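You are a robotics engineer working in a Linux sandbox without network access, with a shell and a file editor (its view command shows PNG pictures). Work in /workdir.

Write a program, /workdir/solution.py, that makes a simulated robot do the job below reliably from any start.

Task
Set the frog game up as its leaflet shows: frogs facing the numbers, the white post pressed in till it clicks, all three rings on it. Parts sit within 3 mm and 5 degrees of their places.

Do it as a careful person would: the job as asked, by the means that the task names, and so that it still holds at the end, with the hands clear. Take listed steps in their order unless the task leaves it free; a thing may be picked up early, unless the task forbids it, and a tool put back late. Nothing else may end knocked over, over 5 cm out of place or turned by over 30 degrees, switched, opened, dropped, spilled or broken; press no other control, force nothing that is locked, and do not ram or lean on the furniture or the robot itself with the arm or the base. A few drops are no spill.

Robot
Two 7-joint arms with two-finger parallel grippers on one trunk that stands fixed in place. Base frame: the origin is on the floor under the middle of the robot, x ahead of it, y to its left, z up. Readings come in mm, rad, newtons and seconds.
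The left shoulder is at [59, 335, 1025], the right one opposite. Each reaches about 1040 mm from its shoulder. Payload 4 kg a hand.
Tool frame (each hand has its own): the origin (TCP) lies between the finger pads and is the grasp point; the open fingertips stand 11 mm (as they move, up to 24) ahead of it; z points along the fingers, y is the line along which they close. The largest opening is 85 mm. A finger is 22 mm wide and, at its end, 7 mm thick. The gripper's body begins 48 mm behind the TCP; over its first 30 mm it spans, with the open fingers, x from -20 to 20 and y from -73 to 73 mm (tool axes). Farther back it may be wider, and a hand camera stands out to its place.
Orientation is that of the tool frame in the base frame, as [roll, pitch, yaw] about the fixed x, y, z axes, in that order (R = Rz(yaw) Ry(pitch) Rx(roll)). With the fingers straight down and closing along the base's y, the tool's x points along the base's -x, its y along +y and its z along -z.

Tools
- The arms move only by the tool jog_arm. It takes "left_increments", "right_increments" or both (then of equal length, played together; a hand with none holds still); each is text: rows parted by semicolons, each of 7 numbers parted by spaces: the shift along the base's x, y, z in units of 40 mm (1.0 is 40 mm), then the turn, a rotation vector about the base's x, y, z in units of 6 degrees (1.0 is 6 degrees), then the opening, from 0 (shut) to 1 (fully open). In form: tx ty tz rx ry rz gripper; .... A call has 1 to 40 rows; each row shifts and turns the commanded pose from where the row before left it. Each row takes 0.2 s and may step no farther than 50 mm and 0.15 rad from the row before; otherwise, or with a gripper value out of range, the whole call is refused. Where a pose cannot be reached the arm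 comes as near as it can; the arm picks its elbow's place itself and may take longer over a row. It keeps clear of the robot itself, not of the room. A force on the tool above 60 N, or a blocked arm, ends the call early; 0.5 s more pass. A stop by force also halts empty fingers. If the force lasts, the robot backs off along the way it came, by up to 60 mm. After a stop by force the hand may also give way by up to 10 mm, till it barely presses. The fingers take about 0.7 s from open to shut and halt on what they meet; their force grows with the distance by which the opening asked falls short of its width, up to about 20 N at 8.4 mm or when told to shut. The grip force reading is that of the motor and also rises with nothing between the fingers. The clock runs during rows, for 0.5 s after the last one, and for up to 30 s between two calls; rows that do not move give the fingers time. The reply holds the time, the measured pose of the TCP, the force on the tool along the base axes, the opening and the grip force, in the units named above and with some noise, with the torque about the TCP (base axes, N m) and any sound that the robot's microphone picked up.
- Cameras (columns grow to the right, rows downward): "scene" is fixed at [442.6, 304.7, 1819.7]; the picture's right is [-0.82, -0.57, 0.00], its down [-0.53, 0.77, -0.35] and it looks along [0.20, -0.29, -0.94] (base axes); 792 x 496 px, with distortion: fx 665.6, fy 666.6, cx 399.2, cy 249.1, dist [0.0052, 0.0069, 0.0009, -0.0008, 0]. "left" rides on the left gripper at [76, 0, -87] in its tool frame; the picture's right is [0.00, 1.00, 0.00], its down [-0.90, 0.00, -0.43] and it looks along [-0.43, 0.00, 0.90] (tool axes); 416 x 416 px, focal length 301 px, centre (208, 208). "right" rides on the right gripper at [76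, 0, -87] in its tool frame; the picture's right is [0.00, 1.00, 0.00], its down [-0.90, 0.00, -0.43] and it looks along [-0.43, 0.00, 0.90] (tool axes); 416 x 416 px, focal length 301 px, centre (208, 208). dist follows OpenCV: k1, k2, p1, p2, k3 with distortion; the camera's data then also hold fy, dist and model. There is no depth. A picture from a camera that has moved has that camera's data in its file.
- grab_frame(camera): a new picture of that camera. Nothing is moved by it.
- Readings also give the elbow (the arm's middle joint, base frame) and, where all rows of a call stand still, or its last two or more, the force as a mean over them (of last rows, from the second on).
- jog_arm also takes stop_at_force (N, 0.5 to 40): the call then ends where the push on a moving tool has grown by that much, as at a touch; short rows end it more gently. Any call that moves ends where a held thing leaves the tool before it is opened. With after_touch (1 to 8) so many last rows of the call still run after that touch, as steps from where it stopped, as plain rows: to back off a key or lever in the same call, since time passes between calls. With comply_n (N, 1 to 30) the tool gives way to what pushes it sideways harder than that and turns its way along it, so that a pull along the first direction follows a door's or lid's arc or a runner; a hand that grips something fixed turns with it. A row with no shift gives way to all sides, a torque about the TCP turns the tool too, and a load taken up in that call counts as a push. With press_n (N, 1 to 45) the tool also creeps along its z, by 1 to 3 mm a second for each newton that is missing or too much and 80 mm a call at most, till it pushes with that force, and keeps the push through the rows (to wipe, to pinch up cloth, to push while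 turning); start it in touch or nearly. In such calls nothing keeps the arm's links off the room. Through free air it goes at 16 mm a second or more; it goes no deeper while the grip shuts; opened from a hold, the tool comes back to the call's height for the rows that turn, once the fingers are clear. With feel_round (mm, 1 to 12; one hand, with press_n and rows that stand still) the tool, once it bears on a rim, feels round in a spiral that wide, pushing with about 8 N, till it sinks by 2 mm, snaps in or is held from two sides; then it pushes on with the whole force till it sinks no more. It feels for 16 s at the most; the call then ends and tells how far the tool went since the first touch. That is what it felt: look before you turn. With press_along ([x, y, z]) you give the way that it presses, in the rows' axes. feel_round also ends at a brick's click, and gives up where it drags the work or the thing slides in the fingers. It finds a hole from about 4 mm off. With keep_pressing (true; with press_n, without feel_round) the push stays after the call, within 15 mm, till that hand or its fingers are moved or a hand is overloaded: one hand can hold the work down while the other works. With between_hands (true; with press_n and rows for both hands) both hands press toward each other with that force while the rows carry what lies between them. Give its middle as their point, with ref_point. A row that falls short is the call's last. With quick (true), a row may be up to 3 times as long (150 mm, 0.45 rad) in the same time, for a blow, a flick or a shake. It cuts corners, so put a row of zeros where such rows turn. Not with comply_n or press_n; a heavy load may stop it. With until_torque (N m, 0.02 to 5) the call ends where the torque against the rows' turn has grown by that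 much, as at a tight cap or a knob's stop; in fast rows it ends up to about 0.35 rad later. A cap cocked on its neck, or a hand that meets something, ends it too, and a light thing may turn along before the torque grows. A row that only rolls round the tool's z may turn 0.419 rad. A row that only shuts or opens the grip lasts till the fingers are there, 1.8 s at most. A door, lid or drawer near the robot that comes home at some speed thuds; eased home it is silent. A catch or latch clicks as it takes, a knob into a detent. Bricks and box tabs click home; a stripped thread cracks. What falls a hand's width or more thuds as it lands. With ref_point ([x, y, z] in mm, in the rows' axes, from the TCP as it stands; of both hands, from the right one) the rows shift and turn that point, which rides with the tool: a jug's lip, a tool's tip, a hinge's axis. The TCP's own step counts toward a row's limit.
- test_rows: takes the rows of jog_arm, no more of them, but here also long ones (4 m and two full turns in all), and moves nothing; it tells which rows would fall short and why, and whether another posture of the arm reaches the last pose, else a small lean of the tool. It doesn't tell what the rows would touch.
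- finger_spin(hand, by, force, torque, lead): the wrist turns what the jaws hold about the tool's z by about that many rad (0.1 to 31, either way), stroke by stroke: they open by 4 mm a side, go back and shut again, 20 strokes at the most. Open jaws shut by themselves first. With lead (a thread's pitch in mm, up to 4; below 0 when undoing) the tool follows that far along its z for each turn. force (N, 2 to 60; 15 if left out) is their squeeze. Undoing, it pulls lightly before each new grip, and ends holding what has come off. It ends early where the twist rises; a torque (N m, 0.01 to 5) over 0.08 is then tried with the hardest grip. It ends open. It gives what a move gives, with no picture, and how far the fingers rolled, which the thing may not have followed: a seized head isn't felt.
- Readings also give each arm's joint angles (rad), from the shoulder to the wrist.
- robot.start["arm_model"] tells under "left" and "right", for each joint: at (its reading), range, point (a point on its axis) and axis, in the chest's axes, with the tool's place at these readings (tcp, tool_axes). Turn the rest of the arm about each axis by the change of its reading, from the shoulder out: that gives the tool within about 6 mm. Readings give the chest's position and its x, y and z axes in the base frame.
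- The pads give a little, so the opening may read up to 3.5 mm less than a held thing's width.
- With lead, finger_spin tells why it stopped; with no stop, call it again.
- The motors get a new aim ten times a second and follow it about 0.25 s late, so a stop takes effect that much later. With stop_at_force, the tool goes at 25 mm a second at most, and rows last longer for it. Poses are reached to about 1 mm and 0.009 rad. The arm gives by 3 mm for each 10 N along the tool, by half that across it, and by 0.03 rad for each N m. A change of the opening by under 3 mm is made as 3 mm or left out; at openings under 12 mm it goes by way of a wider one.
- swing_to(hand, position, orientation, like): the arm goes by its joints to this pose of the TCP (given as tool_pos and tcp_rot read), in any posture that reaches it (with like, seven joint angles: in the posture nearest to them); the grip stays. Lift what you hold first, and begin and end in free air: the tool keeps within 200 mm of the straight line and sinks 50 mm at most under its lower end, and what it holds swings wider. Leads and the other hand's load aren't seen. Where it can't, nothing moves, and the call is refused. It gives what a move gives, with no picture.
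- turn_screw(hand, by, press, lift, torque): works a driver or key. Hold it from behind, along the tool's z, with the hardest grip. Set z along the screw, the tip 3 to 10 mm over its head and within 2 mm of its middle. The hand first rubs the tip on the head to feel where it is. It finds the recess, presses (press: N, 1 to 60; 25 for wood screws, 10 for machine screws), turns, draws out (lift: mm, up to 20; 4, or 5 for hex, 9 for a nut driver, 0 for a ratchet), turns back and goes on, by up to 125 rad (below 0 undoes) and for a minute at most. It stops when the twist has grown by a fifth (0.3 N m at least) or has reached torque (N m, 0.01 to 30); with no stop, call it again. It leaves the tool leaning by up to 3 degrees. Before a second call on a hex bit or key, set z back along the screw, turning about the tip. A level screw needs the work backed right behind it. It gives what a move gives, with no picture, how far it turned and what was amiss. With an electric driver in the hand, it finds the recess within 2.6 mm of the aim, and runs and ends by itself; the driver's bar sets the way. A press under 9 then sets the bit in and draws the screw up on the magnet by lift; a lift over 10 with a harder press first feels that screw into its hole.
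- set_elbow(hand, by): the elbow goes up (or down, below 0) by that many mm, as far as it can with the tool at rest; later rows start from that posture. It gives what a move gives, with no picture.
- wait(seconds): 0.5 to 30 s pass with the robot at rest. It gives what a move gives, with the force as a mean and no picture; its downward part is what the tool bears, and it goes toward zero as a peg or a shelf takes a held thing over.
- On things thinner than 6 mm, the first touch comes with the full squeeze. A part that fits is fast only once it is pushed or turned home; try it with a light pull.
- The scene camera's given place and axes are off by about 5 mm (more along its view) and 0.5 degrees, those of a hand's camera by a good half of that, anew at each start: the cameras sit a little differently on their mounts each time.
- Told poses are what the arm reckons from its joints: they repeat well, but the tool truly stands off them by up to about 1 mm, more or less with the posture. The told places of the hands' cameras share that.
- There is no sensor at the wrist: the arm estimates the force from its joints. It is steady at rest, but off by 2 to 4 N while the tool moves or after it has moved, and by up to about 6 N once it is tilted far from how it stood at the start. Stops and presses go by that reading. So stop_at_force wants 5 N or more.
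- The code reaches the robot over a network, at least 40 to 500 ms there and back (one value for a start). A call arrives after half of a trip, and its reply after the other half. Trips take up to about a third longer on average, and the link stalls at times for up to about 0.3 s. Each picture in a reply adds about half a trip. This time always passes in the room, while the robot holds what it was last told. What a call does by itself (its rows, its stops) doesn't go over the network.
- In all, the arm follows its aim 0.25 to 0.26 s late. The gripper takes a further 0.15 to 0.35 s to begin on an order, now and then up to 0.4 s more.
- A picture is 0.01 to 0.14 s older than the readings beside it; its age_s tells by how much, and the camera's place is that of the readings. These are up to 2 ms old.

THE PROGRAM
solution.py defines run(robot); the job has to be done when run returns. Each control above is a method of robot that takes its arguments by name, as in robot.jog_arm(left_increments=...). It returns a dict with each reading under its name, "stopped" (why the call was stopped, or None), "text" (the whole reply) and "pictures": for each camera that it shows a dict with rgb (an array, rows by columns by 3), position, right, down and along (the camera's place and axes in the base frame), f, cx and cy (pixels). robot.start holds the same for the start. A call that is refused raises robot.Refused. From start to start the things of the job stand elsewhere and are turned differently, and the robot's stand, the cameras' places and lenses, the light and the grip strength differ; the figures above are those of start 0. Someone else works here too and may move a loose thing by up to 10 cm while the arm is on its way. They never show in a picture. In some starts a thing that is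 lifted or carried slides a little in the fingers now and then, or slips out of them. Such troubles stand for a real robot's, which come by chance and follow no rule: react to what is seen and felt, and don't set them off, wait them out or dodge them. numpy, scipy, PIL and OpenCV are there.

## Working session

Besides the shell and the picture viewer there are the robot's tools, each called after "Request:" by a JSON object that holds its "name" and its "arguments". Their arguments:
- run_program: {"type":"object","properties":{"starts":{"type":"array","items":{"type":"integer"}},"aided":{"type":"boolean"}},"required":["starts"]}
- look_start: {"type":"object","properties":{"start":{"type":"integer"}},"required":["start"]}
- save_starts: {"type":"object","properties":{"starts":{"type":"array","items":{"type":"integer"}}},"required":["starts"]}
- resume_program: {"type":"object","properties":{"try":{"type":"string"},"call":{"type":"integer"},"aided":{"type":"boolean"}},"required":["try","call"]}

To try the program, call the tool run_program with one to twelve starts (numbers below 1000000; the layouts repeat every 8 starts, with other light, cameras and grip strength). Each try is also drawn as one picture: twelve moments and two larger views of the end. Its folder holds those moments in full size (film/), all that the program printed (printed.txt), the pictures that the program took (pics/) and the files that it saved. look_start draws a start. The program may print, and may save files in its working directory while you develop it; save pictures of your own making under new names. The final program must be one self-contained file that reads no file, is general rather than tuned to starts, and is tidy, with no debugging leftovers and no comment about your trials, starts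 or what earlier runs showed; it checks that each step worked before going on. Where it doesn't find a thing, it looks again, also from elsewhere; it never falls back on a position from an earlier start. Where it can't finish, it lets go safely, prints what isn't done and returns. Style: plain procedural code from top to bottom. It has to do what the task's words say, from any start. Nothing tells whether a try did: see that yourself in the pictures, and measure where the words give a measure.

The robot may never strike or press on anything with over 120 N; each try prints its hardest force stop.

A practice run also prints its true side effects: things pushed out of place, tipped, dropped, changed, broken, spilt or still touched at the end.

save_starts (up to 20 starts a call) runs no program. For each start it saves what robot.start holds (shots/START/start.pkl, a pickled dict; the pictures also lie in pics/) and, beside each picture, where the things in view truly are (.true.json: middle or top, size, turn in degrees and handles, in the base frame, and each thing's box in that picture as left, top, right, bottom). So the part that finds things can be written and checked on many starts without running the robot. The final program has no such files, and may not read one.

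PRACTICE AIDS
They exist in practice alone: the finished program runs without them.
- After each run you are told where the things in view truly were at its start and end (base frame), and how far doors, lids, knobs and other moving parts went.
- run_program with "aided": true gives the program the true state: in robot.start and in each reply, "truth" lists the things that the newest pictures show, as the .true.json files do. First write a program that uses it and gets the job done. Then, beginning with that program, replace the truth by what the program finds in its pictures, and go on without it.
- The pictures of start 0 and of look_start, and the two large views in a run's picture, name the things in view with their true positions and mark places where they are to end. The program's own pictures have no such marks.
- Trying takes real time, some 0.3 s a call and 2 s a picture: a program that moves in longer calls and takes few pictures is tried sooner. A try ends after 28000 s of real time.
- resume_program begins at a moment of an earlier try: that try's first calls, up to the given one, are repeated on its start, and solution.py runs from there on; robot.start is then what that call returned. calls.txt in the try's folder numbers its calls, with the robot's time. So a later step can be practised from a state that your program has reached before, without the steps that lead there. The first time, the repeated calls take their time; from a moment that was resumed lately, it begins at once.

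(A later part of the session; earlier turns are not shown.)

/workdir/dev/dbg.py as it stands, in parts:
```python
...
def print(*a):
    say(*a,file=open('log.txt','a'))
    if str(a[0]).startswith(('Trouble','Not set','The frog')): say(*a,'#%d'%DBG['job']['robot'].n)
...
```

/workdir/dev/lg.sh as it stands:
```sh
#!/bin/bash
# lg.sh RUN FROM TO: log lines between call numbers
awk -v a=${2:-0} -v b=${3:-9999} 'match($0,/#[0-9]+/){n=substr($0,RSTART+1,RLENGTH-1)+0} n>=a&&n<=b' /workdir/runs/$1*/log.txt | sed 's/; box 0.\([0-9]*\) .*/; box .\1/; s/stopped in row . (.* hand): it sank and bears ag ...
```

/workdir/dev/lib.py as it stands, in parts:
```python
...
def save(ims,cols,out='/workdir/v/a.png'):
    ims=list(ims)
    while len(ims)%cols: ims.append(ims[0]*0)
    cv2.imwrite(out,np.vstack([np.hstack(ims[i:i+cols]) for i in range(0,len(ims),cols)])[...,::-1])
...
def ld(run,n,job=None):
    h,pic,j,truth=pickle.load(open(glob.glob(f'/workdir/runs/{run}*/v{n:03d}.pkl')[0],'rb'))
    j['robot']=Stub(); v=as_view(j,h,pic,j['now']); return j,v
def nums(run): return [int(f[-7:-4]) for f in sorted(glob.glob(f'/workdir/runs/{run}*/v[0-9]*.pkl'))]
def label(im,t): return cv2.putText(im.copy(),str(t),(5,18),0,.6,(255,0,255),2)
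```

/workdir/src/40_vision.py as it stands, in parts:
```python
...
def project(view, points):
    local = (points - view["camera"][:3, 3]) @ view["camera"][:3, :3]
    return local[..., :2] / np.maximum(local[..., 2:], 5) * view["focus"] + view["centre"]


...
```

Request:
{"name": "run_program", "arguments": {"starts": [2,6,7]}}

```text
start 2: the program ran to its end; ended at 1274 s after 350 calls; force stops 0; side effects: rana left is still touched; picture: runs/018_start2/film.png
truly, at the start (base frame, mm): frog game box middle [739.0, -4.0, 786.0], turned -83.0 degrees; red back board middle [763.0, -293.0, 804.0], turned -90.0 degrees; blue side board middle [711.0, -274.0, 791.0], turned -90.0 degrees; brass bridge middle [537.0, -134.0, 761.0], turned -73.0 degrees; blue side board middle [659.0, -274.0, 791.0], turned -90.0 degrees; brass bridge middle [584.0, -387.0, 761.0], turned -75.0 degrees; big brass frog middle [727.0, 239.0, 772.0], turned -91.0 degrees; small brass frog middle [766.0, 322.0, 763.0], turned -95.0 degrees; small brass frog middle [830.0, 187.0, 763.0], turned -65.0 degrees; paddle spinner middle [528.0, 221.0, 755.0], turned -91.0 degrees; throwing ring middle [592.0, 315.0, 744.0], turned -88.0 degrees; throwing ring middle [636.0, 267.0, 744.0], turned -82.0 degrees; throwing ring middle [603.0, 175.0, 744.0], turned -62.0 degrees; white ring post middle [671.0, -374.0, 775.0], turned -90.0 degrees
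truly, at the end (base frame, mm): frog game box middle [694.0, -2.0, 786.0], turned -111.0 degrees; red back board middle [763.0, -293.0, 804.0], turned -90.0 degrees; blue side board middle [711.0, -274.0, 791.0], turned -90.0 degrees; brass bridge middle [537.0, -134.0, 761.0], turned -73.0 degrees; blue side board middle [659.0, -274.0, 791.0], turned -90.0 degrees; brass bridge middle [584.0, -387.0, 761.0], turned -75.0 degrees; big brass frog middle [727.0, 239.0, 772.0], turned -91.0 degrees; small brass frog middle [529.0, 399.0, 1005.0], turned -90.0 degrees; small brass frog middle [721.0, -74.0, 827.0], turned -111.0 degrees; paddle spinner middle [528.0, 221.0, 755.0], turned -91.0 degrees; throwing ring middle [592.0, 315.0, 744.0], turned -88.0 degrees; throwing ring middle [636.0, 267.0, 744.0], turned -82.0 degrees; throwing ring middle [603.0, 175.0, 744.0], turned -62.0 degrees; white ring post middle [671.0, -374.0, 775.0], turned -90.0 degrees; brass roof knob middle [640.0, -540.0, 752.0], turned -90.0 degrees; board holder middle [711.0, -294.0, 750.0], turned -90.0 degrees
Trouble: the small frog 1 slipped out of the fingers. #55
Trouble: the small frog 1 is not where it was. #100
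Trouble: no loose small frog is to be seen. #147
Trouble: the small frog 1 did not go into its seat. #185
Trouble: the small frog 1 did not go into its seat. #213
Trouble: the small frog 1 did not go into its seat. #238
Trouble: the small frog 1 did not go into its seat. #263
Trouble: the small frog 1 did not go into its seat. #289
Trouble: the small frog 1 did not go into its seat. #314
Trouble: the small frog 1 did not go into its seat. #340
Trouble: the left hand did not get through (None). #349
Not set up: small frog, big frog, spinner, bridge, bridge, red board, blue board, blue board, post, ring, ring, ring, the post's click #350

start 6: the program ran to its end; ended at 1074 s after 422 calls; force stops 0; side effects: none; picture: runs/018_start6/film.png
truly, at the start (base frame, mm): frog game box middle [739.0, -33.0, 786.0], turned -70.0 degrees; red back board middle [791.0, -358.0, 804.0], turned -123.0 degrees; blue side board middle [758.0, -314.0, 791.0], turned -123.0 degrees; brass bridge middle [551.0, -183.0, 761.0], turned -114.0 degrees; blue side board middle [714.0, -286.0, 791.0], turned -123.0 degrees; brass bridge middle [600.0, -260.0, 761.0], turned -123.0 degrees; big brass frog middle [741.0, 253.0, 772.0], turned -104.0 degrees; small brass frog middle [696.0, 344.0, 763.0], turned -72.0 degrees; small brass frog middle [758.0, 148.0, 763.0], turned -87.0 degrees; paddle spinner middle [615.0, 208.0, 755.0], turned -98.0 degrees; throwing ring middle [608.0, 309.0, 744.0], turned -69.0 degrees; throwing ring middle [707.0, 157.0, 744.0], turned -77.0 degrees; throwing ring middle [565.0, 91.0, 744.0], turned -114.0 degrees; white ring post middle [670.0, -376.0, 775.0], turned -123.0 degrees; short lantern candle middle [625.0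, -620.0, 771.0], turned -90.0 degrees
truly, at the end (base frame, mm): frog game box middle [693.0, -31.0, 786.0], turned -97.0 degrees; red back board middle [783.0, -43.0, 852.0], turned -97.0 degrees; blue side board middle [722.0, 66.0, 839.0], turned -7.0 degrees; brass bridge middle [664.0, -88.0, 816.0], turned -97.0 degrees; blue side board middle [696.0, -132.0, 839.0], turned -7.0 degrees; brass bridge middle [680.0, 33.0, 816.0], turned -98.0 degrees; big brass frog middle [738.0, -37.0, 836.0], turned -98.0 degrees; small brass frog middle [750.0, 20.0, 827.0], turned -97.0 degrees; small brass frog middle [735.0, -95.0, 827.0], turned -97.0 degrees; paddle spinner middle [672.0, -29.0, 824.0], turned -97.0 degrees; throwing ring middle [606.0, -113.0, 817.0], turned -62.0 degrees; throwing ring middle [605.0, -113.0, 808.0], turned -68.0 degrees; throwing ring middle [606.0, -112.0, 826.0], turned -138.0 degrees; white ring post middle [604.0, -112.0, 822.0], turned -120.0 degrees; brass roof knob middle [640.0, -540.0, 752.0], turned -90.0 degrees; short lantern candle middle [625.0, -620.0, 771.0], turned -90.0 degrees
The frog game is set up. #422

start 7: the program ran to its end; ended at 1295 s after 528 calls; force stops 0; side effects: none; picture: runs/018_start7/film.png
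truly, at the start (base frame, mm): frog game box middle [768.0, -8.0, 786.0], turned -91.0 degrees; red back board middle [768.0, -321.0, 804.0], turned -80.0 degrees; blue side board middle [713.0, -310.0, 791.0], turned -80.0 degrees; brass bridge middle [573.0, -211.0, 761.0], turned -121.0 degrees; blue side board middle [662.0, -319.0, 791.0], turned -80.0 degrees; brass bridge middle [547.0, -382.0, 761.0], turned -67.0 degrees; big brass frog middle [779.0, 273.0, 772.0], turned -78.0 degrees; small brass frog middle [716.0, 391.0, 763.0], turned -85.0 degrees; small brass frog middle [613.0, 47.0, 763.0], turned -62.0 degrees; paddle spinner middle [636.0, 202.0, 755.0], turned -70.0 degrees; throwing ring middle [652.0, 382.0, 744.0], turned -76.0 degrees; throwing ring middle [697.0, 245.0, 744.0], turned -55.0 degrees; throwing ring middle [555.0, 191.0, 744.0], turned -66.0 degrees; white ring post middle [691.0, -416.0, 775.0], turned -80.0 degrees
truly, at the end (base frame, mm): frog game box middle [736.0, -38.0, 786.0], turned -112.0 degrees; red back board middle [820.0, -72.0, 852.0], turned -112.0 degrees; blue side board middle [789.0, 49.0, 839.0], turned -22.0 degrees; brass bridge middle [739.0, 27.0, 816.0], turned -112.0 degrees; blue side board middle [713.0, -136.0, 839.0], turned -22.0 degrees; brass bridge middle [693.0, -86.0, 816.0], turned 68.0 degrees; big brass frog middle [778.0, -55.0, 836.0], turned -112.0 degrees; small brass frog middle [804.0, -3.0, 827.0], turned -112.0 degrees; small brass frog middle [760.0, -110.0, 827.0], turned -112.0 degrees; paddle spinner middle [717.0, -29.0, 824.0], turned -112.0 degrees; throwing ring middle [631.0, -95.0, 817.0], turned -71.0 degrees; throwing ring middle [631.0, -94.0, 808.0],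 turned -55.0 degrees; throwing ring middle [631.0, -94.0, 826.0], turned -67.0 degrees; white ring post middle [630.0, -94.0, 822.0], turned -71.0 degrees; brass roof knob middle [640.0, -540.0, 752.0], turned -90.0 degrees; board holder middle [717.0, -330.0, 750.0], turned -80.0 degrees
Trouble: the ring 1 did not go into its seat. #415
Trouble: the ring 1 did not go into its seat. #441
Trouble: the ring 1 did not go into its seat. #467
Trouble: the ring 1 did not go into its seat. #493
The frog game is set up. #528
```

```bash
cd /workdir; dev/lg.sh 018_start2 40 215 220 | grep -v "^  #[0-9]* fit [a-z]* *[a-z]* *[0-9]* *0.[0-9]* \[[^;]*$" | head -60; sed -n 50,57p runs/018_start2/calls.txt
```

```text
== small frog 1 left cost 0.2  t 218.4 call 47
    #55 jog_a [] [1.0, 1.0, 0.0] 0.0 stopped in row 6 (left hand): the held thing left the tool
Trouble: the small frog 1 slipped out of the fingers.
survey #71 box 695 -1 804 -21; red board 763 -293 745 0; holder 710 -293 740 0; blue board 1 710 -273 745 0; blue board 2 658 -273 745 0; post 671 -373 747 2; ring 1 592 316 740 1; bridge 1 584 -387 740 15; bridge 2 537 
== small frog 2 left cost 0.4  t 287.3 call 71
  #83 fit small frog 2 0.83 [-0.84 -0.25 0.52 -0.02 0.40 0.01]; box .79
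  #83 fit small frog 2 0.81 [-0.20 -0.24 -0.79 -0.00 0.42 0.01]; box .79
  #87 fit small frog 2 0.81 [0.42 -0.24 0.34 -0.07 -0.17 0.01]; box .77
  #87 fit small frog 2 0.80 [0.60 -0.21 -2.87 -0.02 -2.94 0.02]; box .77
    #90 off seat [0.25 -0.40 4.30 -0.03 -0.21 -0.10] [1.7, 1.3, -0.5]
    #91 jog_a [('press', 12)] [-3.0, 3.4, 10.7] 30.4 
    #91 off seat [0.31 -0.48 0.31 -0.03 -0.26 0.02] [-3.0, 3.4, 10.7]
  #93 fit small frog 2 0.77 [-0.65 -0.07 -0.63 -0.03 0.58 -0.05]; box .77
  #93 fit small frog 2 0.73 [-0.52 -0.13 -2.07 -0.09 -1.21 -0.09]; box .77
== small frog 1 right cost 1.1  t 360.6 call 98
Trouble: the small frog 1 is not where it was.
  #124 odd posture left [-55.  57. -69.  96.   3.  40.  98.] [491.  60.  88.] 222
  #128 odd posture right [-73.  52. -63. 101. -10.  40.  82.] [465.  62.  63.] 204
  #131 odd posture right [-55.  57. -69.  96.   3.  40.  97.] [491.  60.  88.] 223
survey #147 box 695 -1 804 -21; red board 762 -293 745 0; holder 710 -293 740 0; blue board 1 710 -273 745 0; blue board 2 658 -273 745 0; post 670 -373 747 -0; ring 1 592 316 740 1; bridge 1 583 -387 740 15; bridge 2 53
Trouble: no loose small frog is to be seen.
survey #163 box 695 -2 804 -21; red board 762 -293 745 0; holder 710 -293 740 0; blue board 1 710 -273 745 0; blue board 2 658 -273 745 0; post 670 -373 747 -0; ring 1 593 315 740 -3; bridge 1 583 -387 740 15; bridge 2 5
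== small frog 1 left cost 0.2  t 606.5 call 163
  #174 fit small frog 1 0.41 [-1.86 -0.34 2.34 0.16 3.64 0.11]; box .75
  #174 fit small frog 1 0.44 [-0.39 -0.09 1.02 0.09 0.71 0.20]; box .75
  #178 fit small frog 1 0.39 [0.72 -0.29 4.07 0.02 2.21 0.10]; box .73
  #178 fit small frog 1 0.53 [-0.46 0.03 0.49 0.53 -1.23 0.40]; box .74
    #181 jog_a [('stop_', 9)] [2.2, 0.5, 2.2] 29.9 TOUCH
    #181 off seat [4.60 -0.01 18.51 0.17 -1.12 -0.19] [2.2, 0.5, 2.2]
    #182 jog_a [('press', 12), ('feel_', 4)] [6.2, -0.2, 7.2] 29.9 the left went: [-4.3, -8.1, 0.1]
    #182 off seat [3.61 -9.22 18.87 0.16 -2.09 -0.30] [6.2, -0.2, 7.2]
    #183 jog_a [('press', 12)] [4.4, 0.4, 10.4] 29.9 
    #183 off seat [3.50 -9.14 18.89 0.26 -2.21 -0.26] [4.4, 0.4, 10.4]
  #185 fit small frog 1 0.38 [-0.60 -0.02 -1.62 0.13 -1.06 -0.13]; box .70
  #185 fit small frog 1 0.45 [-0.26 0.21 -2.31 0.02 0.17 0.04]; box .72
Trouble: the small frog 1 did not go into its seat.
  #190 odd posture right [  60.   64.  117.  106.  110.  -80. -175.] [460.  44. -52.] 415
    #193 swing [('hand', 'right')] [0.7, 0.2, -0.3] 85.3 
survey #197 box 695 -2 804 -21; red board 762 -293 745 0; holder 710 -293 740 0; blue board 1 710 -273 745 0; blue board 2 658 -273 745 0; post 670 -373 747 2; ring 1 593 315 740 -3; bridge 1 583 -387 740 15; bridge 2 53
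  #202 fit small frog 1 0.40 [0.83 -0.12 -0.93 -0.05 -1.64 -0.19]; box .76
  #202 fit small frog 1 0.43 [-0.31 -0.12 2.05 0.08 0.47 -0.21]; box .76
  #206 fit small frog 1 0.44 [0.18 0.02 -0.50 0.07 -0.57 -0.05]; box .78
  #206 fit small frog 1 0.43 [-0.14 0.06 1.07 0.23 1.49 -0.01]; box .78
    #209 jog_a [('stop_', 9)] [1.2, 2.1, 0.8] 29.9 TOUCH
    #209 off seat [2.45 0.70 19.81 0.38 -0.83 0.21] [1.2, 2.1, 0.8]
    #210 jog_a [('press', 12), ('feel_', 4)] [-1.9, 1.3, 10.3] 29.9 the left went: [-4.2, -10.1, -0.1]
    #210 off seat [2.91 -10.32 19.72 0.63 -1.11 0.88] [-1.9, 1.3, 10.3]
    #211 jog_a [('press', 12)] [-2.7, 1.8, 11.3] 29.9 
    #211 off seat [3.00 -10.27 19.72 0.53 -1.11 0.93] [-2.7, 1.8, 11.3]
  #213 fit small frog 1 0.24 [-3.59 -0.08 2.72 -0.33 4.42 -0.24]; box .76
  #213 fit small frog 1 0.46 [0.39 -0.13 0.25 -0.34 1.38 -0.35]; box .75
Trouble: the small frog 1 did not go into its seat.
50 226.7 s jog_arm
51 229.9 s jog_arm
52 231.5 s jog_arm
53 233.8 s jog_arm
54 235.9 s jog_arm
55 237.9 s jog_arm
56 240.3 s jog_arm
57 243.4 s jog_arm
```

View /workdir/runs/018_start2/film.png

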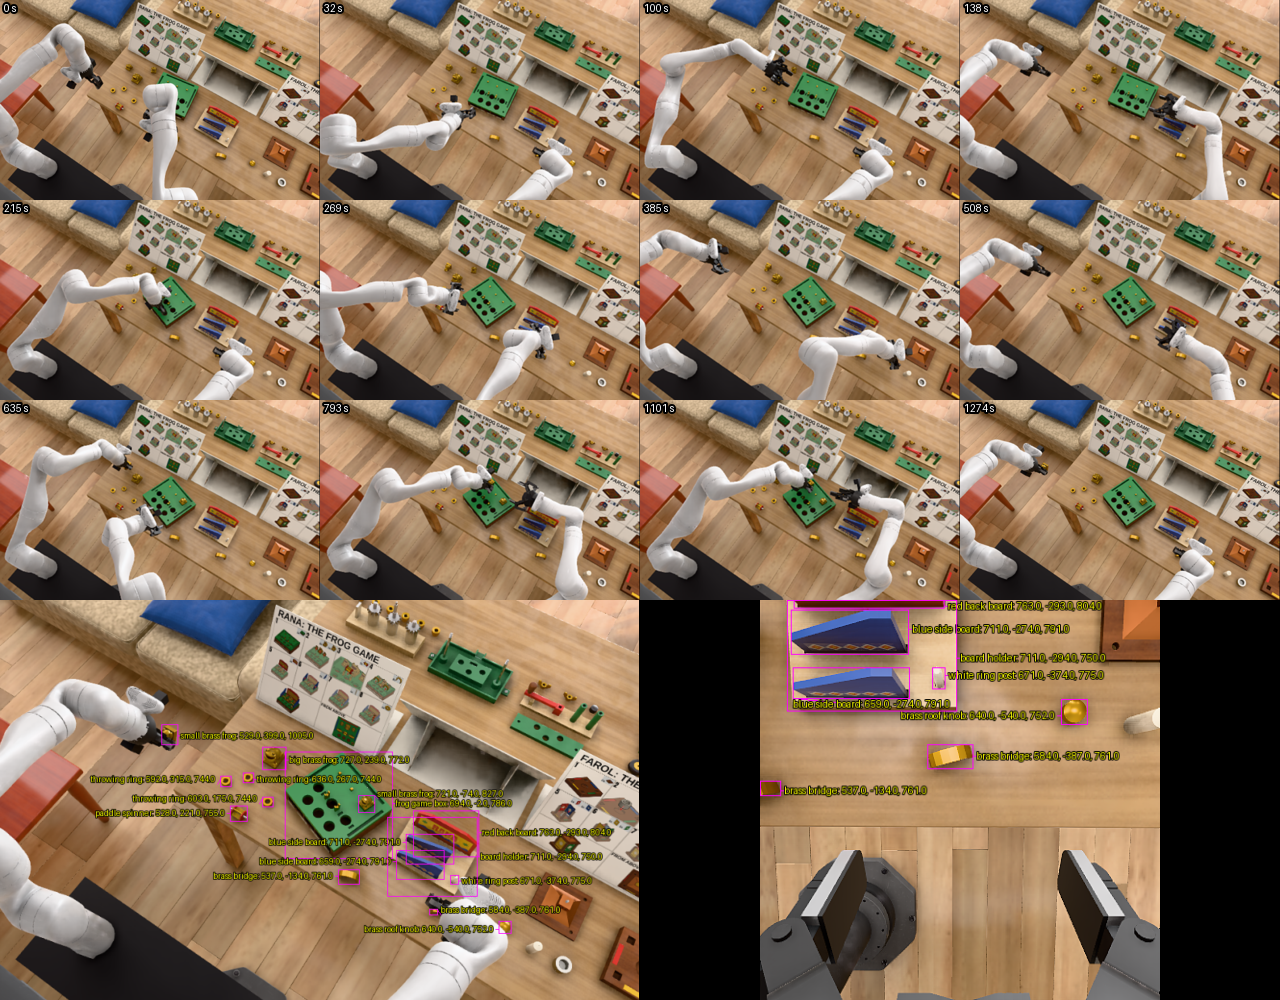

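```bash
cd /workdir; cat > dev/s3.py <<'E'
exec(open('dev/lib.py').read())
# s3.py run cols x y z half n...: crops about a point
run=sys.argv[1]; cols=int(sys.argv[2]); P=np.array([*map(float,sys.argv[3:6])]); half=float(sys.argv[6]); ims=[]
for n in map(int,sys.argv[7:]):
    j,v=ld(run,n); c=project(v,P); r=half*v['focus']/norm(P-v['camera'][:3,3]); s=150/r
    ims.append(label(cv2.warpAffine(v['raw'],np.array([[s,0,150-s*c[0]],[0,s,150-s*c[1]]]),(300,300),flags=cv2.INTER_CUBIC),n))
save(ims,cols)
E
python -c "
exec(open('dev/lib.py').read()); print(nums('018_start2')[12:60])"; grep -o "^survey #[0-9]*\|small frog 1 [-0-9 ]*;\|small frog 1 [-0-9 ]*MISS.*" runs/018_start2/log.txt | head -8;  python dev/s3.py 018_start2 5 766 310 750 70 49 59 61 63 104 106 120 165 173 174
```

```text
[37, 42, 44, 47, 49, 60, 62, 64, 66, 68, 71, 73, 82, 83, 86, 87, 92, 93, 96, 97, 100, 106, 109, 111, 113, 115, 118, 120, 122, 125, 127, 129, 132, 135, 137, 139, 142, 144, 147, 151, 154, 156, 158, 161, 163, 165, 173, 174]
survey #34
small frog 1 767 322 740 -5;
survey #71
small frog 1 638 -535 740 -61 MISSING []
survey #147
survey #163
small frog 1 757 327 740 -4 MISSING []
survey #197Traceback (most recent call last):
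  File "/workdir/dev/s3.py", line 5, in <module>
    j,v=ld(run,n); c=project(v,P); r=half*v['focus']/norm(P-v['camera'][:3,3]); s=150/r
        ~~^^^^^^^
  File "<string>", line 63, in ld
IndexError: list index out of range
```

```bash
cd /workdir; python dev/s3.py 018_start2 5 760 325 750 60 49 60 62 64 120 122 135 165 173 174
```

```text
(no output)
```

View /workdir/v/a.png

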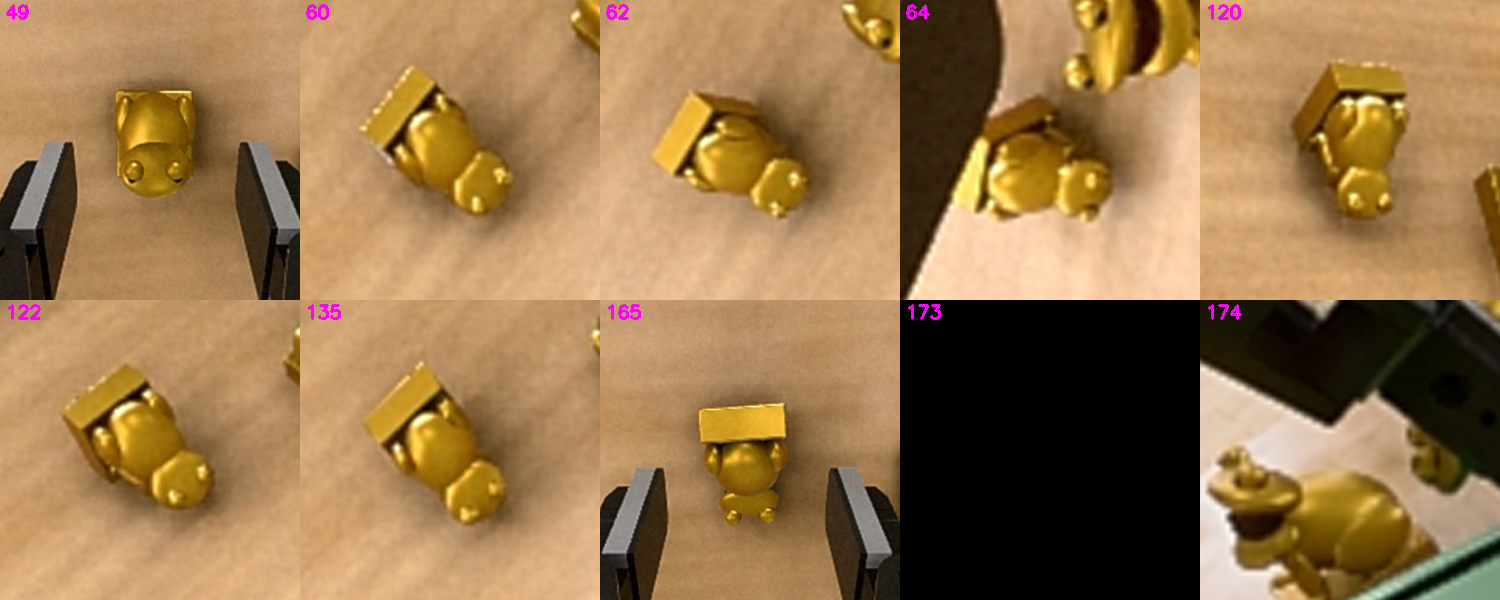

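```bash
cd /workdir; dev/lg.sh 018_start7 395 445 150 | grep -v "^  #[0-9]* fit [a-z]* *[a-z]* *[0-9]* *0.[0-9]* \[[^;]*$" | head -40; grep "^==" runs/018_start[67]/log.txt | cut -d= -f3 | cut -c1-100 | grep -v "cost [012]\.. *t"; python dev/s3.py 018_start7 5 630 -94 830 45 404 405 408 409 414 415 431 435 440 441
```

```text
  #403 odd posture right [-55.  67. -58.  97. -25.  41. 157.] [484.  71. 119.] 216
  #405 fit ring 1 0.77 [0.36 -0.18 1.09 2.79 0.57 0.00]; box .81
  #405 fit ring 1 0.80 [0.64 -1.29 2.83 -6.38 -1.86 0.04]; box .81
  #409 fit ring 1 0.71 [0.16 -0.33 0.03 0.65 0.12 -0.01]; box .81
  #409 fit ring 1 0.72 [0.13 -0.25 -0.35 -1.77 -0.52 0.01]; box .81
    #412 off seat [-0.30 -0.07 2.92 -0.09 0.21 0.04] [1.5, -1.7, 0.0]
    #413 jog_a [('press', 12)] [-0.7, 1.7, 11.4] 27.6 
    #413 off seat [0.51 -1.27 0.24 -0.31 -0.08 0.17] [-0.7, 1.7, 11.4]
  #415 fit ring 1 0.56 [1.13 -2.66 6.72 -5.96 -1.76 0.07]; box .77
  #415 fit ring 1 0.56 [1.07 -2.31 4.79 -9.60 -2.73 0.11]; box .77
Trouble: the ring 1 did not go into its seat.
survey #426 box 739 -38 804 -22; holder 717 -329 740 10; ring 1 526 400 990 75 MISSING []
  #429 odd posture right [-54.  65. -55.  97. -28.  42. 159.] [486.  71. 119.] 202
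  #431 fit ring 1 0.79 [-1.29 3.96 -5.98 7.84 2.22 -0.04]; box .82
  #431 fit ring 1 0.78 [-0.03 -0.51 -0.02 -6.16 -1.58 0.03]; box .83
  #435 fit ring 1 0.71 [-0.02 -0.10 -0.13 0.98 0.28 0.01]; box .82
  #435 fit ring 1 0.70 [0.13 -0.58 0.61 -5.73 -1.52 0.03]; box .81
    #438 off seat [0.11 -0.06 3.93 0.06 -0.19 0.09] [2.7, -0.1, 0.1]
    #439 jog_a [('press', 12)] [-0.5, 2.9, 12.1] 27.6 
    #439 off seat [1.33 -1.25 0.23 0.03 -0.09 0.05] [-0.5, 2.9, 12.1]
  #441 fit ring 1 0.65 [0.32 -1.87 5.53 -2.29 -0.57 -0.02]; box .79
  #441 fit ring 1 0.62 [-0.20 0.20 1.21 3.88 1.06 -0.04]; box .79
Trouble: the ring 1 did not go into its seat.
 blue board 1 right cost 5.1 STOPOVER (530.0 0.0 740.3 | 0.0 0.0 0.0) t 597.5 call 229
 red board right cost 7.2 STOPOVER (610.0 -360.0 740.0 | 0.0 0.0 0.0) t 513.2 call 206
```

View /workdir/v/a.png

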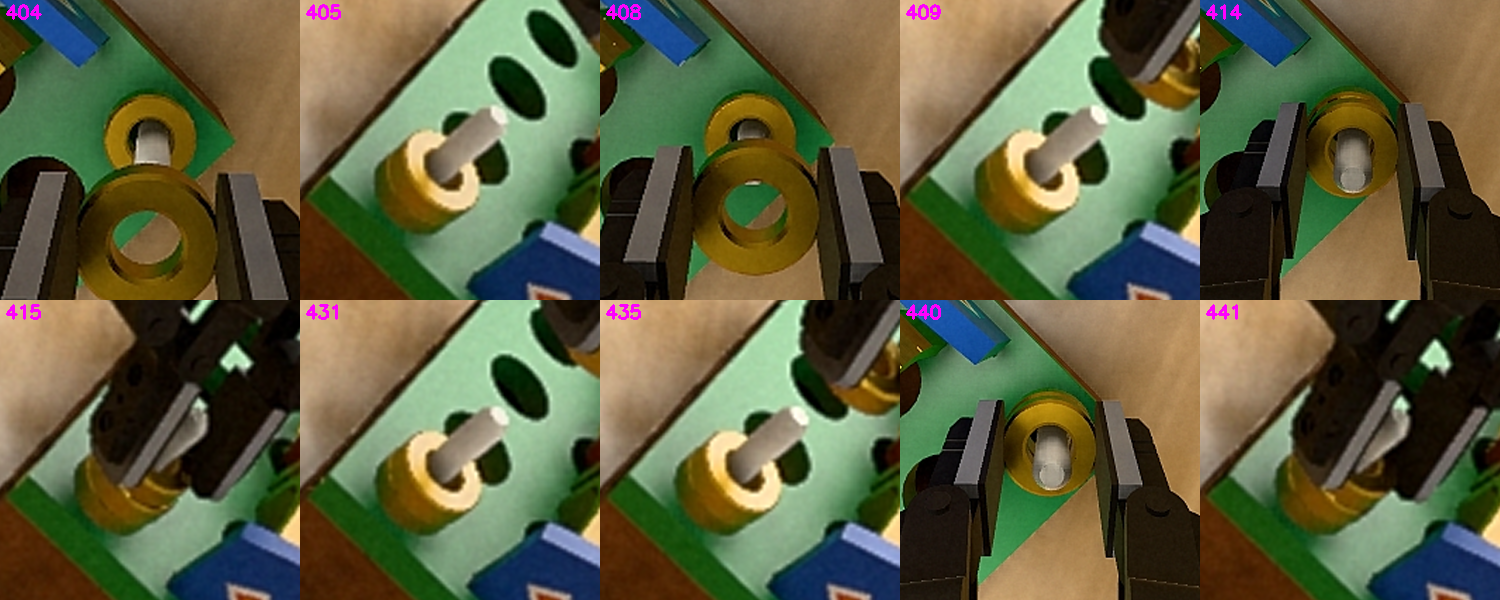

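```bash
cd /workdir && ls && wc -l src/*.py && cat src/00_head.py src/10_geometry.py src/20_parts.py
```

```text
bak
dev
pics
runs
shots
solution.py
src
start0
v
   17 src/00_head.py
  112 src/10_geometry.py
  164 src/20_parts.py
  270 src/30_arms.py
  351 src/40_vision.py
  261 src/50_find.py
  155 src/60_plan.py
  186 src/70_handle.py
   81 src/80_run.py
 1597 total
"""Sets up the frog game in the order of its leaflet.

Lengths are in mm, angles in degrees, and poses are 4 x 4 matrices in the robot's base frame.
All that is known about the scene is kept in the dict `job`. A step that has not worked raises
RuntimeError, upon which the hands are cleared and the step is begun anew.
"""

from functools import lru_cache
from itertools import product

import cv2
import numpy as np
from numpy.linalg import inv, norm
from scipy.ndimage import maximum_filter1d
from scipy.spatial import ConvexHull
from scipy.spatial.transform import Rotation

# ---------------------------------------------------------------- poses and solids

UP = np.array([0.0, 0.0, 1.0])


def frame(at=(0, 0, 0), yaw=0, pitch=0, roll=0):
    pose = np.eye(4)
    pose[:3, :3] = Rotation.from_euler("ZYX", [yaw, pitch, roll], degrees=True).as_matrix()
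    pose[:3, 3] = at
    return pose


def apply(pose, points):
    return np.asarray(points) @ pose[:3, :3].T + pose[:3, 3]


def shifted(poses, by):
    """One or several poses, moved along the base's axes."""
    moved = np.array(poses)
    moved[..., :3, 3] += by
    return moved


def raised(poses, height):
    return shifted(poses, UP * height)


def nudged(pose, change):
    """The pose after a shift and a turn (a rotation vector) in its own axes."""
    step = shifted(np.eye(4), change[:3])
    step[:3, :3] = Rotation.from_rotvec(change[3:], degrees=True).as_matrix()
    return pose @ step


def difference(first, second):
    """The shift and turn, in the first pose's axes, that lead to the second."""
    step = inv(first) @ second
    return np.r_[step[:3, 3], Rotation.from_matrix(step[:3, :3]).as_rotvec(degrees=True)]


def close(first, second, distance, angle):
    change = difference(first, second)
    return norm(change[:3]) <= distance and norm(change[3:]) <= angle


def unit(vectors):
    return vectors / (norm(vectors, axis=-1, keepdims=True) + 1e-9)


def dot(first, second):
    return np.sum(first * second, axis=-1)


def angle_between(first, second):
    return np.degrees(np.arccos(np.clip(dot(unit(first), unit(second)), -1, 1)))


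def ramp(value, none, full):
    return np.clip((value - none) / (full - none), 0, 1)


def circle(count, start=0.0):
    angles = np.radians(start + np.arange(count) * 360 / count)
    return np.c_[np.cos(angles), np.sin(angles)]


def solid(points):
    """A convex body: its corners and its face planes."""
    points = np.array(points, float)
    hull = ConvexHull(points)
    return points[hull.vertices], np.unique(hull.equations.round(5), axis=0)


def placed(pose, solids):
    back = inv(pose)
    return [(apply(pose, corners), planes @ back) for corners, planes in solids]


def block(xs, ys, zs):
    return solid(list(product(xs, ys, zs)))


def plate(profile, xs):
    """A (y, z) profile drawn out along x."""
    return solid([(x, y, z) for x in xs for y, z in profile])


def turned(profile, directions):
    """A (radius, z) profile turned about z."""
    return solid([(r * c, r * s, z) for r, z in profile for c, s in directions])


def egg(centre, radii, pitch=0):
    """An ellipsoid with fine corners for its outline and few planes for speed."""
    fine, rough = (turned(circle(count, 90), circle(count))[0] for count in (24, 8))
    pose = frame(centre, pitch=pitch)
    return apply(pose, fine * radii), solid(apply(pose, rough * radii * 1.08))[1]


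def skin(solids, step):
    """Points about a step apart all over the solids."""
    points = []
    for corners, _ in solids:
        triangles = corners[ConvexHull(corners).simplices]
        count = int(norm(triangles - np.roll(triangles, 1, axis=1), axis=-1).max() / step) + 1
        shares = [(i, j, count - i - j) for i in range(count + 1) for j in range(count + 1 - i)]
        spread = (np.array(shares) / count @ triangles).reshape(-1, 3)
        _, firsts = np.unique(np.round(spread / step), axis=0, return_index=True)
        points += [spread[firsts]] + ([corners] if len(corners) < 30 else [])
    return np.vstack(points)


# ---------------------------------------------------------------- the game's parts
# The box's frame lies in the middle of its top, x away from the numbers. A part's frame lies
# in the middle of its underside; the spinner's lies in the middle of its axle.

BOX_HEIGHT = 64
POST_HOLE = (-78, -92)
POST_IN_HOLDER = (-40, -80, 0)
HOLES = [(-68, 0), (-68, 48), (-68, -48), (-22, 0), (-22, 61), (-22, -61)]
PEGS = [(46, 0), (50, 58), (50, -58)]
SLOTS = [((90, 0), (4.25, 85.35))]
SLOTS += [((15, y), (60.3, 4.25)) for y in (100, -100)]
SLOTS += [((-22, y), (8.3, 3.3)) for y in (84.5, 37.5, -37.5, -84.5)]


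def box_solids():
    solids = [block((-100, 100), (-110, 110), (-BOX_HEIGHT, 0))]
    solids += [block((x - 4, x + 4), (y - 4, y + 4), (0, 8.5)) for x, y in PEGS]
    return solids + [block((-30, -14), (y - 3, y + 3), (0, 28)) for y in (23, -23)]


def box_rims():
    """Points on the edges of the box's green top, and the directions off the green."""
    points, outward = [], []
    for centre, radius, count in [(hole, 15.3, 24) for hole in HOLES] + [(POST_HOLE, 5.1, 12)]:
        points += list(centre + radius * circle(count))
        outward += list(-circle(count))
    for centre, half, way in [(*slot, -1) for slot in SLOTS] + [((0, 0), (100, 110), 1)]:
        for normal in circle(4).round():
            along = normal[::-1] * half
            for share in np.linspace(-1, 1, int(norm(along) / 3) + 4)[1:-1]:
                points.append(centre + normal * half + share * along)
                outward.append(way * normal)
    return np.pad(points, ((0, 0), (0, 1))), np.pad(outward, ((0, 0), (0, 1)))


def frog_solids(size):
    """A frog that faces -x, on its base."""
    eggs = [((4.2, 0, 18.4), (24.4, 18.4, 14.3), 29), ((-15.4, 0, 25), (14.3, 18.1, 5.9), -7),
            ((-10.5, 0, 40), (15.8, 18.2, 6.6), 37.5)]
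    for side in (1, -1):
        eggs += [((10.5, 17.9 * side, 10.2), (14, 5.4, 7.8), 0),
                 ((-9.7, 10.4 * side, 47.7), (5.1, 5.1, 5.1), 0),
                 ((-14, 14.2 * side, 12.4), (4.2, 4.2, 12), 4),
                 ((-18.6, 14.3 * side, 1.4), (7.6, 5.8, 3), 0)]
    base = block((-26.3 * size, 26.3 * size), (-23 * size, 23 * size), (0, 11))
    return [base] + [egg(size * np.array(centre) + 11 * UP, size * np.array(radii), pitch)
                     for centre, radii, pitch in eggs]


def spinner_solids():
    wheel = turned([(16, -17), (16, 17)], circle(8, 22.5))
    axle = turned([(2.3, -28), (2.3, 28)], circle(8))
    return placed(frame(roll=90), [wheel, axle])


def bridge_solids():
    outer = [(26.5, 0), (26.5, 23.5), (24.7, 31.2), (18.6, 37.1), (10.2, 40.6), (0, 42.2)]
    inner = [(20.5, 0), (20.5, 23), (19.5, 28.7), (14.6, 32.7), (7.9, 35.1), (0, 36)]
    return [plate(np.array(outer[i:i + 2] + inner[i:i + 2]) * (side, 1), (-8, 8))
            for i in range(5) for side in (1, -1)]


def ring_solids():
    profile = [(8, 0), (13.3, 0), (14.3, 1), (14.3, 8), (13.3, 9), (8, 9), (7, 8), (7, 1)]
    around = np.tile(circle(32), (2, 1))
    return [turned(profile, around[i:i + 5]) for i in range(0, 32, 4)]


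RED_PROFILE = [(85, 0), (85, 98), (50, 118), (-50, 118), (-85, 98), (-85, 0)]
BLUE_PROFILE = [(60, 0), (60, 46), (-40, 92), (-60, 92), (-60, 0)]
POST_PROFILE = [(4.2, 0), (5, 1), (5, 54), (3.5, 56)]
ALL_ROUND = tuple(range(0, 360, 15))

# twins:   turns about z that leave the part looking the same
# sides:   turns about z at which the fingers can close on it, and its width there
# holds:   spots where the pads may lie, and how high these are over what the part stands on
# entry:   how far it goes down from first meeting the box to its seat
KINDS = {
    "box": dict(solids=box_solids(), colour="green", count=1, rest=BOX_HEIGHT, twins=(0,)),
    "holder": dict(solids=[block((-68, 68), (-100, 100), (0, 20))]),
    "red board": dict(
        solids=[plate(RED_PROFILE, (-4, 4))], colour="red", count=1, rest=0, sunk=15, twins=(0,),
        sides=(90, 270), width=8, entry=11,
        holds=[((0, y, min(104, 130 - 0.6 * abs(y))), 60) for y in range(-60, 61, 15)]),
    "blue board": dict(
        solids=[plate(BLUE_PROFILE, (-4, 4))], colour="blue", count=2, rest=0, sunk=15, twins=(0,),
        sides=(90, 270), width=8, entry=11,
        holds=[((0, y, 58 - 0.46 * y), 30) for y in range(-30, 31, 15)]),
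    "big frog": dict(
        solids=frog_solids(1), colour="brass", count=1, rest=0, twins=(0,),
        sides=(180, 0), width=46, entry=9, holds=[((-6, 0, 8), 8), ((-13, 0, 8), 8)]),
    "small frog": dict(
        solids=frog_solids(0.65), colour="brass", count=2, rest=0, twins=(0,),
        sides=(180, 0), width=30, entry=9, holds=[((-4, 0, 7.5), 7.5), ((-9, 0, 7.5), 7.5)]),
    "spinner": dict(
        solids=spinner_solids(), colour="red or brass", count=1, rest=14.8, twins=(0, 180),
        sides=(0, 180), width=56, entry=10, holds=[((0, 0, 0), 14)]),
    "bridge": dict(
        solids=bridge_solids(), colour="brass", count=2, rest=0, twins=(0, 180),
        sides=(90, 270), width=16, entry=10, holds=[((0, 0, 38), 24)]),
    "ring": dict(
        solids=ring_solids(), colour="brass", count=3, rest=0, twins=ALL_ROUND,
        sides=ALL_ROUND, width=28.6, entry=45, holds=[((0, 0, 4.5), 4.5)]),
    "post": dict(
        solids=[turned(POST_PROFILE, circle(24))], colour="white", count=1, rest=0, sunk=13,
        twins=ALL_ROUND, sides=ALL_ROUND, width=10, entry=11, holds=[((0, 0, 44), 26)]),
}
RIMS = box_rims()

# The leaflet's steps: each kind of part with its seat in the box's frame.
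STEPS = [
    ("small frog", frame((*PEGS[2], 0))),
    ("small frog", frame((*PEGS[1], 0))),
    ("big frog", frame((*PEGS[0], 0))),
    ("spinner", frame((-22, 0, 20))),
    ("bridge", frame((-22, 61, -9.5))),
    ("bridge", frame((-22, -61, -9.5))),
    ("red board", frame((90, 0, -11))),
    ("blue board", frame((15, 100, -11), 90)),
    ("blue board", frame((15, -100, -11), 90)),
    ("post", frame((*POST_HOLE, -10.5))),
    ("ring", frame((*POST_HOLE, 0))),
    ("ring", frame((*POST_HOLE, 9))),
    ("ring", frame((*POST_HOLE, 18))),
]


def kind_of(name):
    return name.rstrip(" 123")


def facts(name):
    return KINDS[kind_of(name)]


def names_of(kind):
    count = KINDS[kind]["count"]
    return [kind] if count == 1 else [f"{kind} {i + 1}" for i in range(count)]


def solids_of(job, names):
    return [body for name in names for body in placed(job["poses"][name], facts(name)["solids"])]


def put_at(job, name, pose):
    """Notes where a thing is. Seated parts go with the box."""
    job["poses"][name] = pose
    if name == "box":
        for part, seat in job["seated"].items():
            job["poses"][part] = pose @ seat


def forget(job, name):
    """Strikes a thing from the notes. Seated parts come back when the box is found again."""
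    job["seated"].pop(name, None)
    for gone in [name, *job["seated"]] if name == "box" else [name]:
        job["poses"].pop(gone, None)


def open_steps(job):
    return [(kind, seat) for kind, seat in STEPS
            if not any(close(seat, taken, 1, 360) for taken in job["seated"].values())]
```

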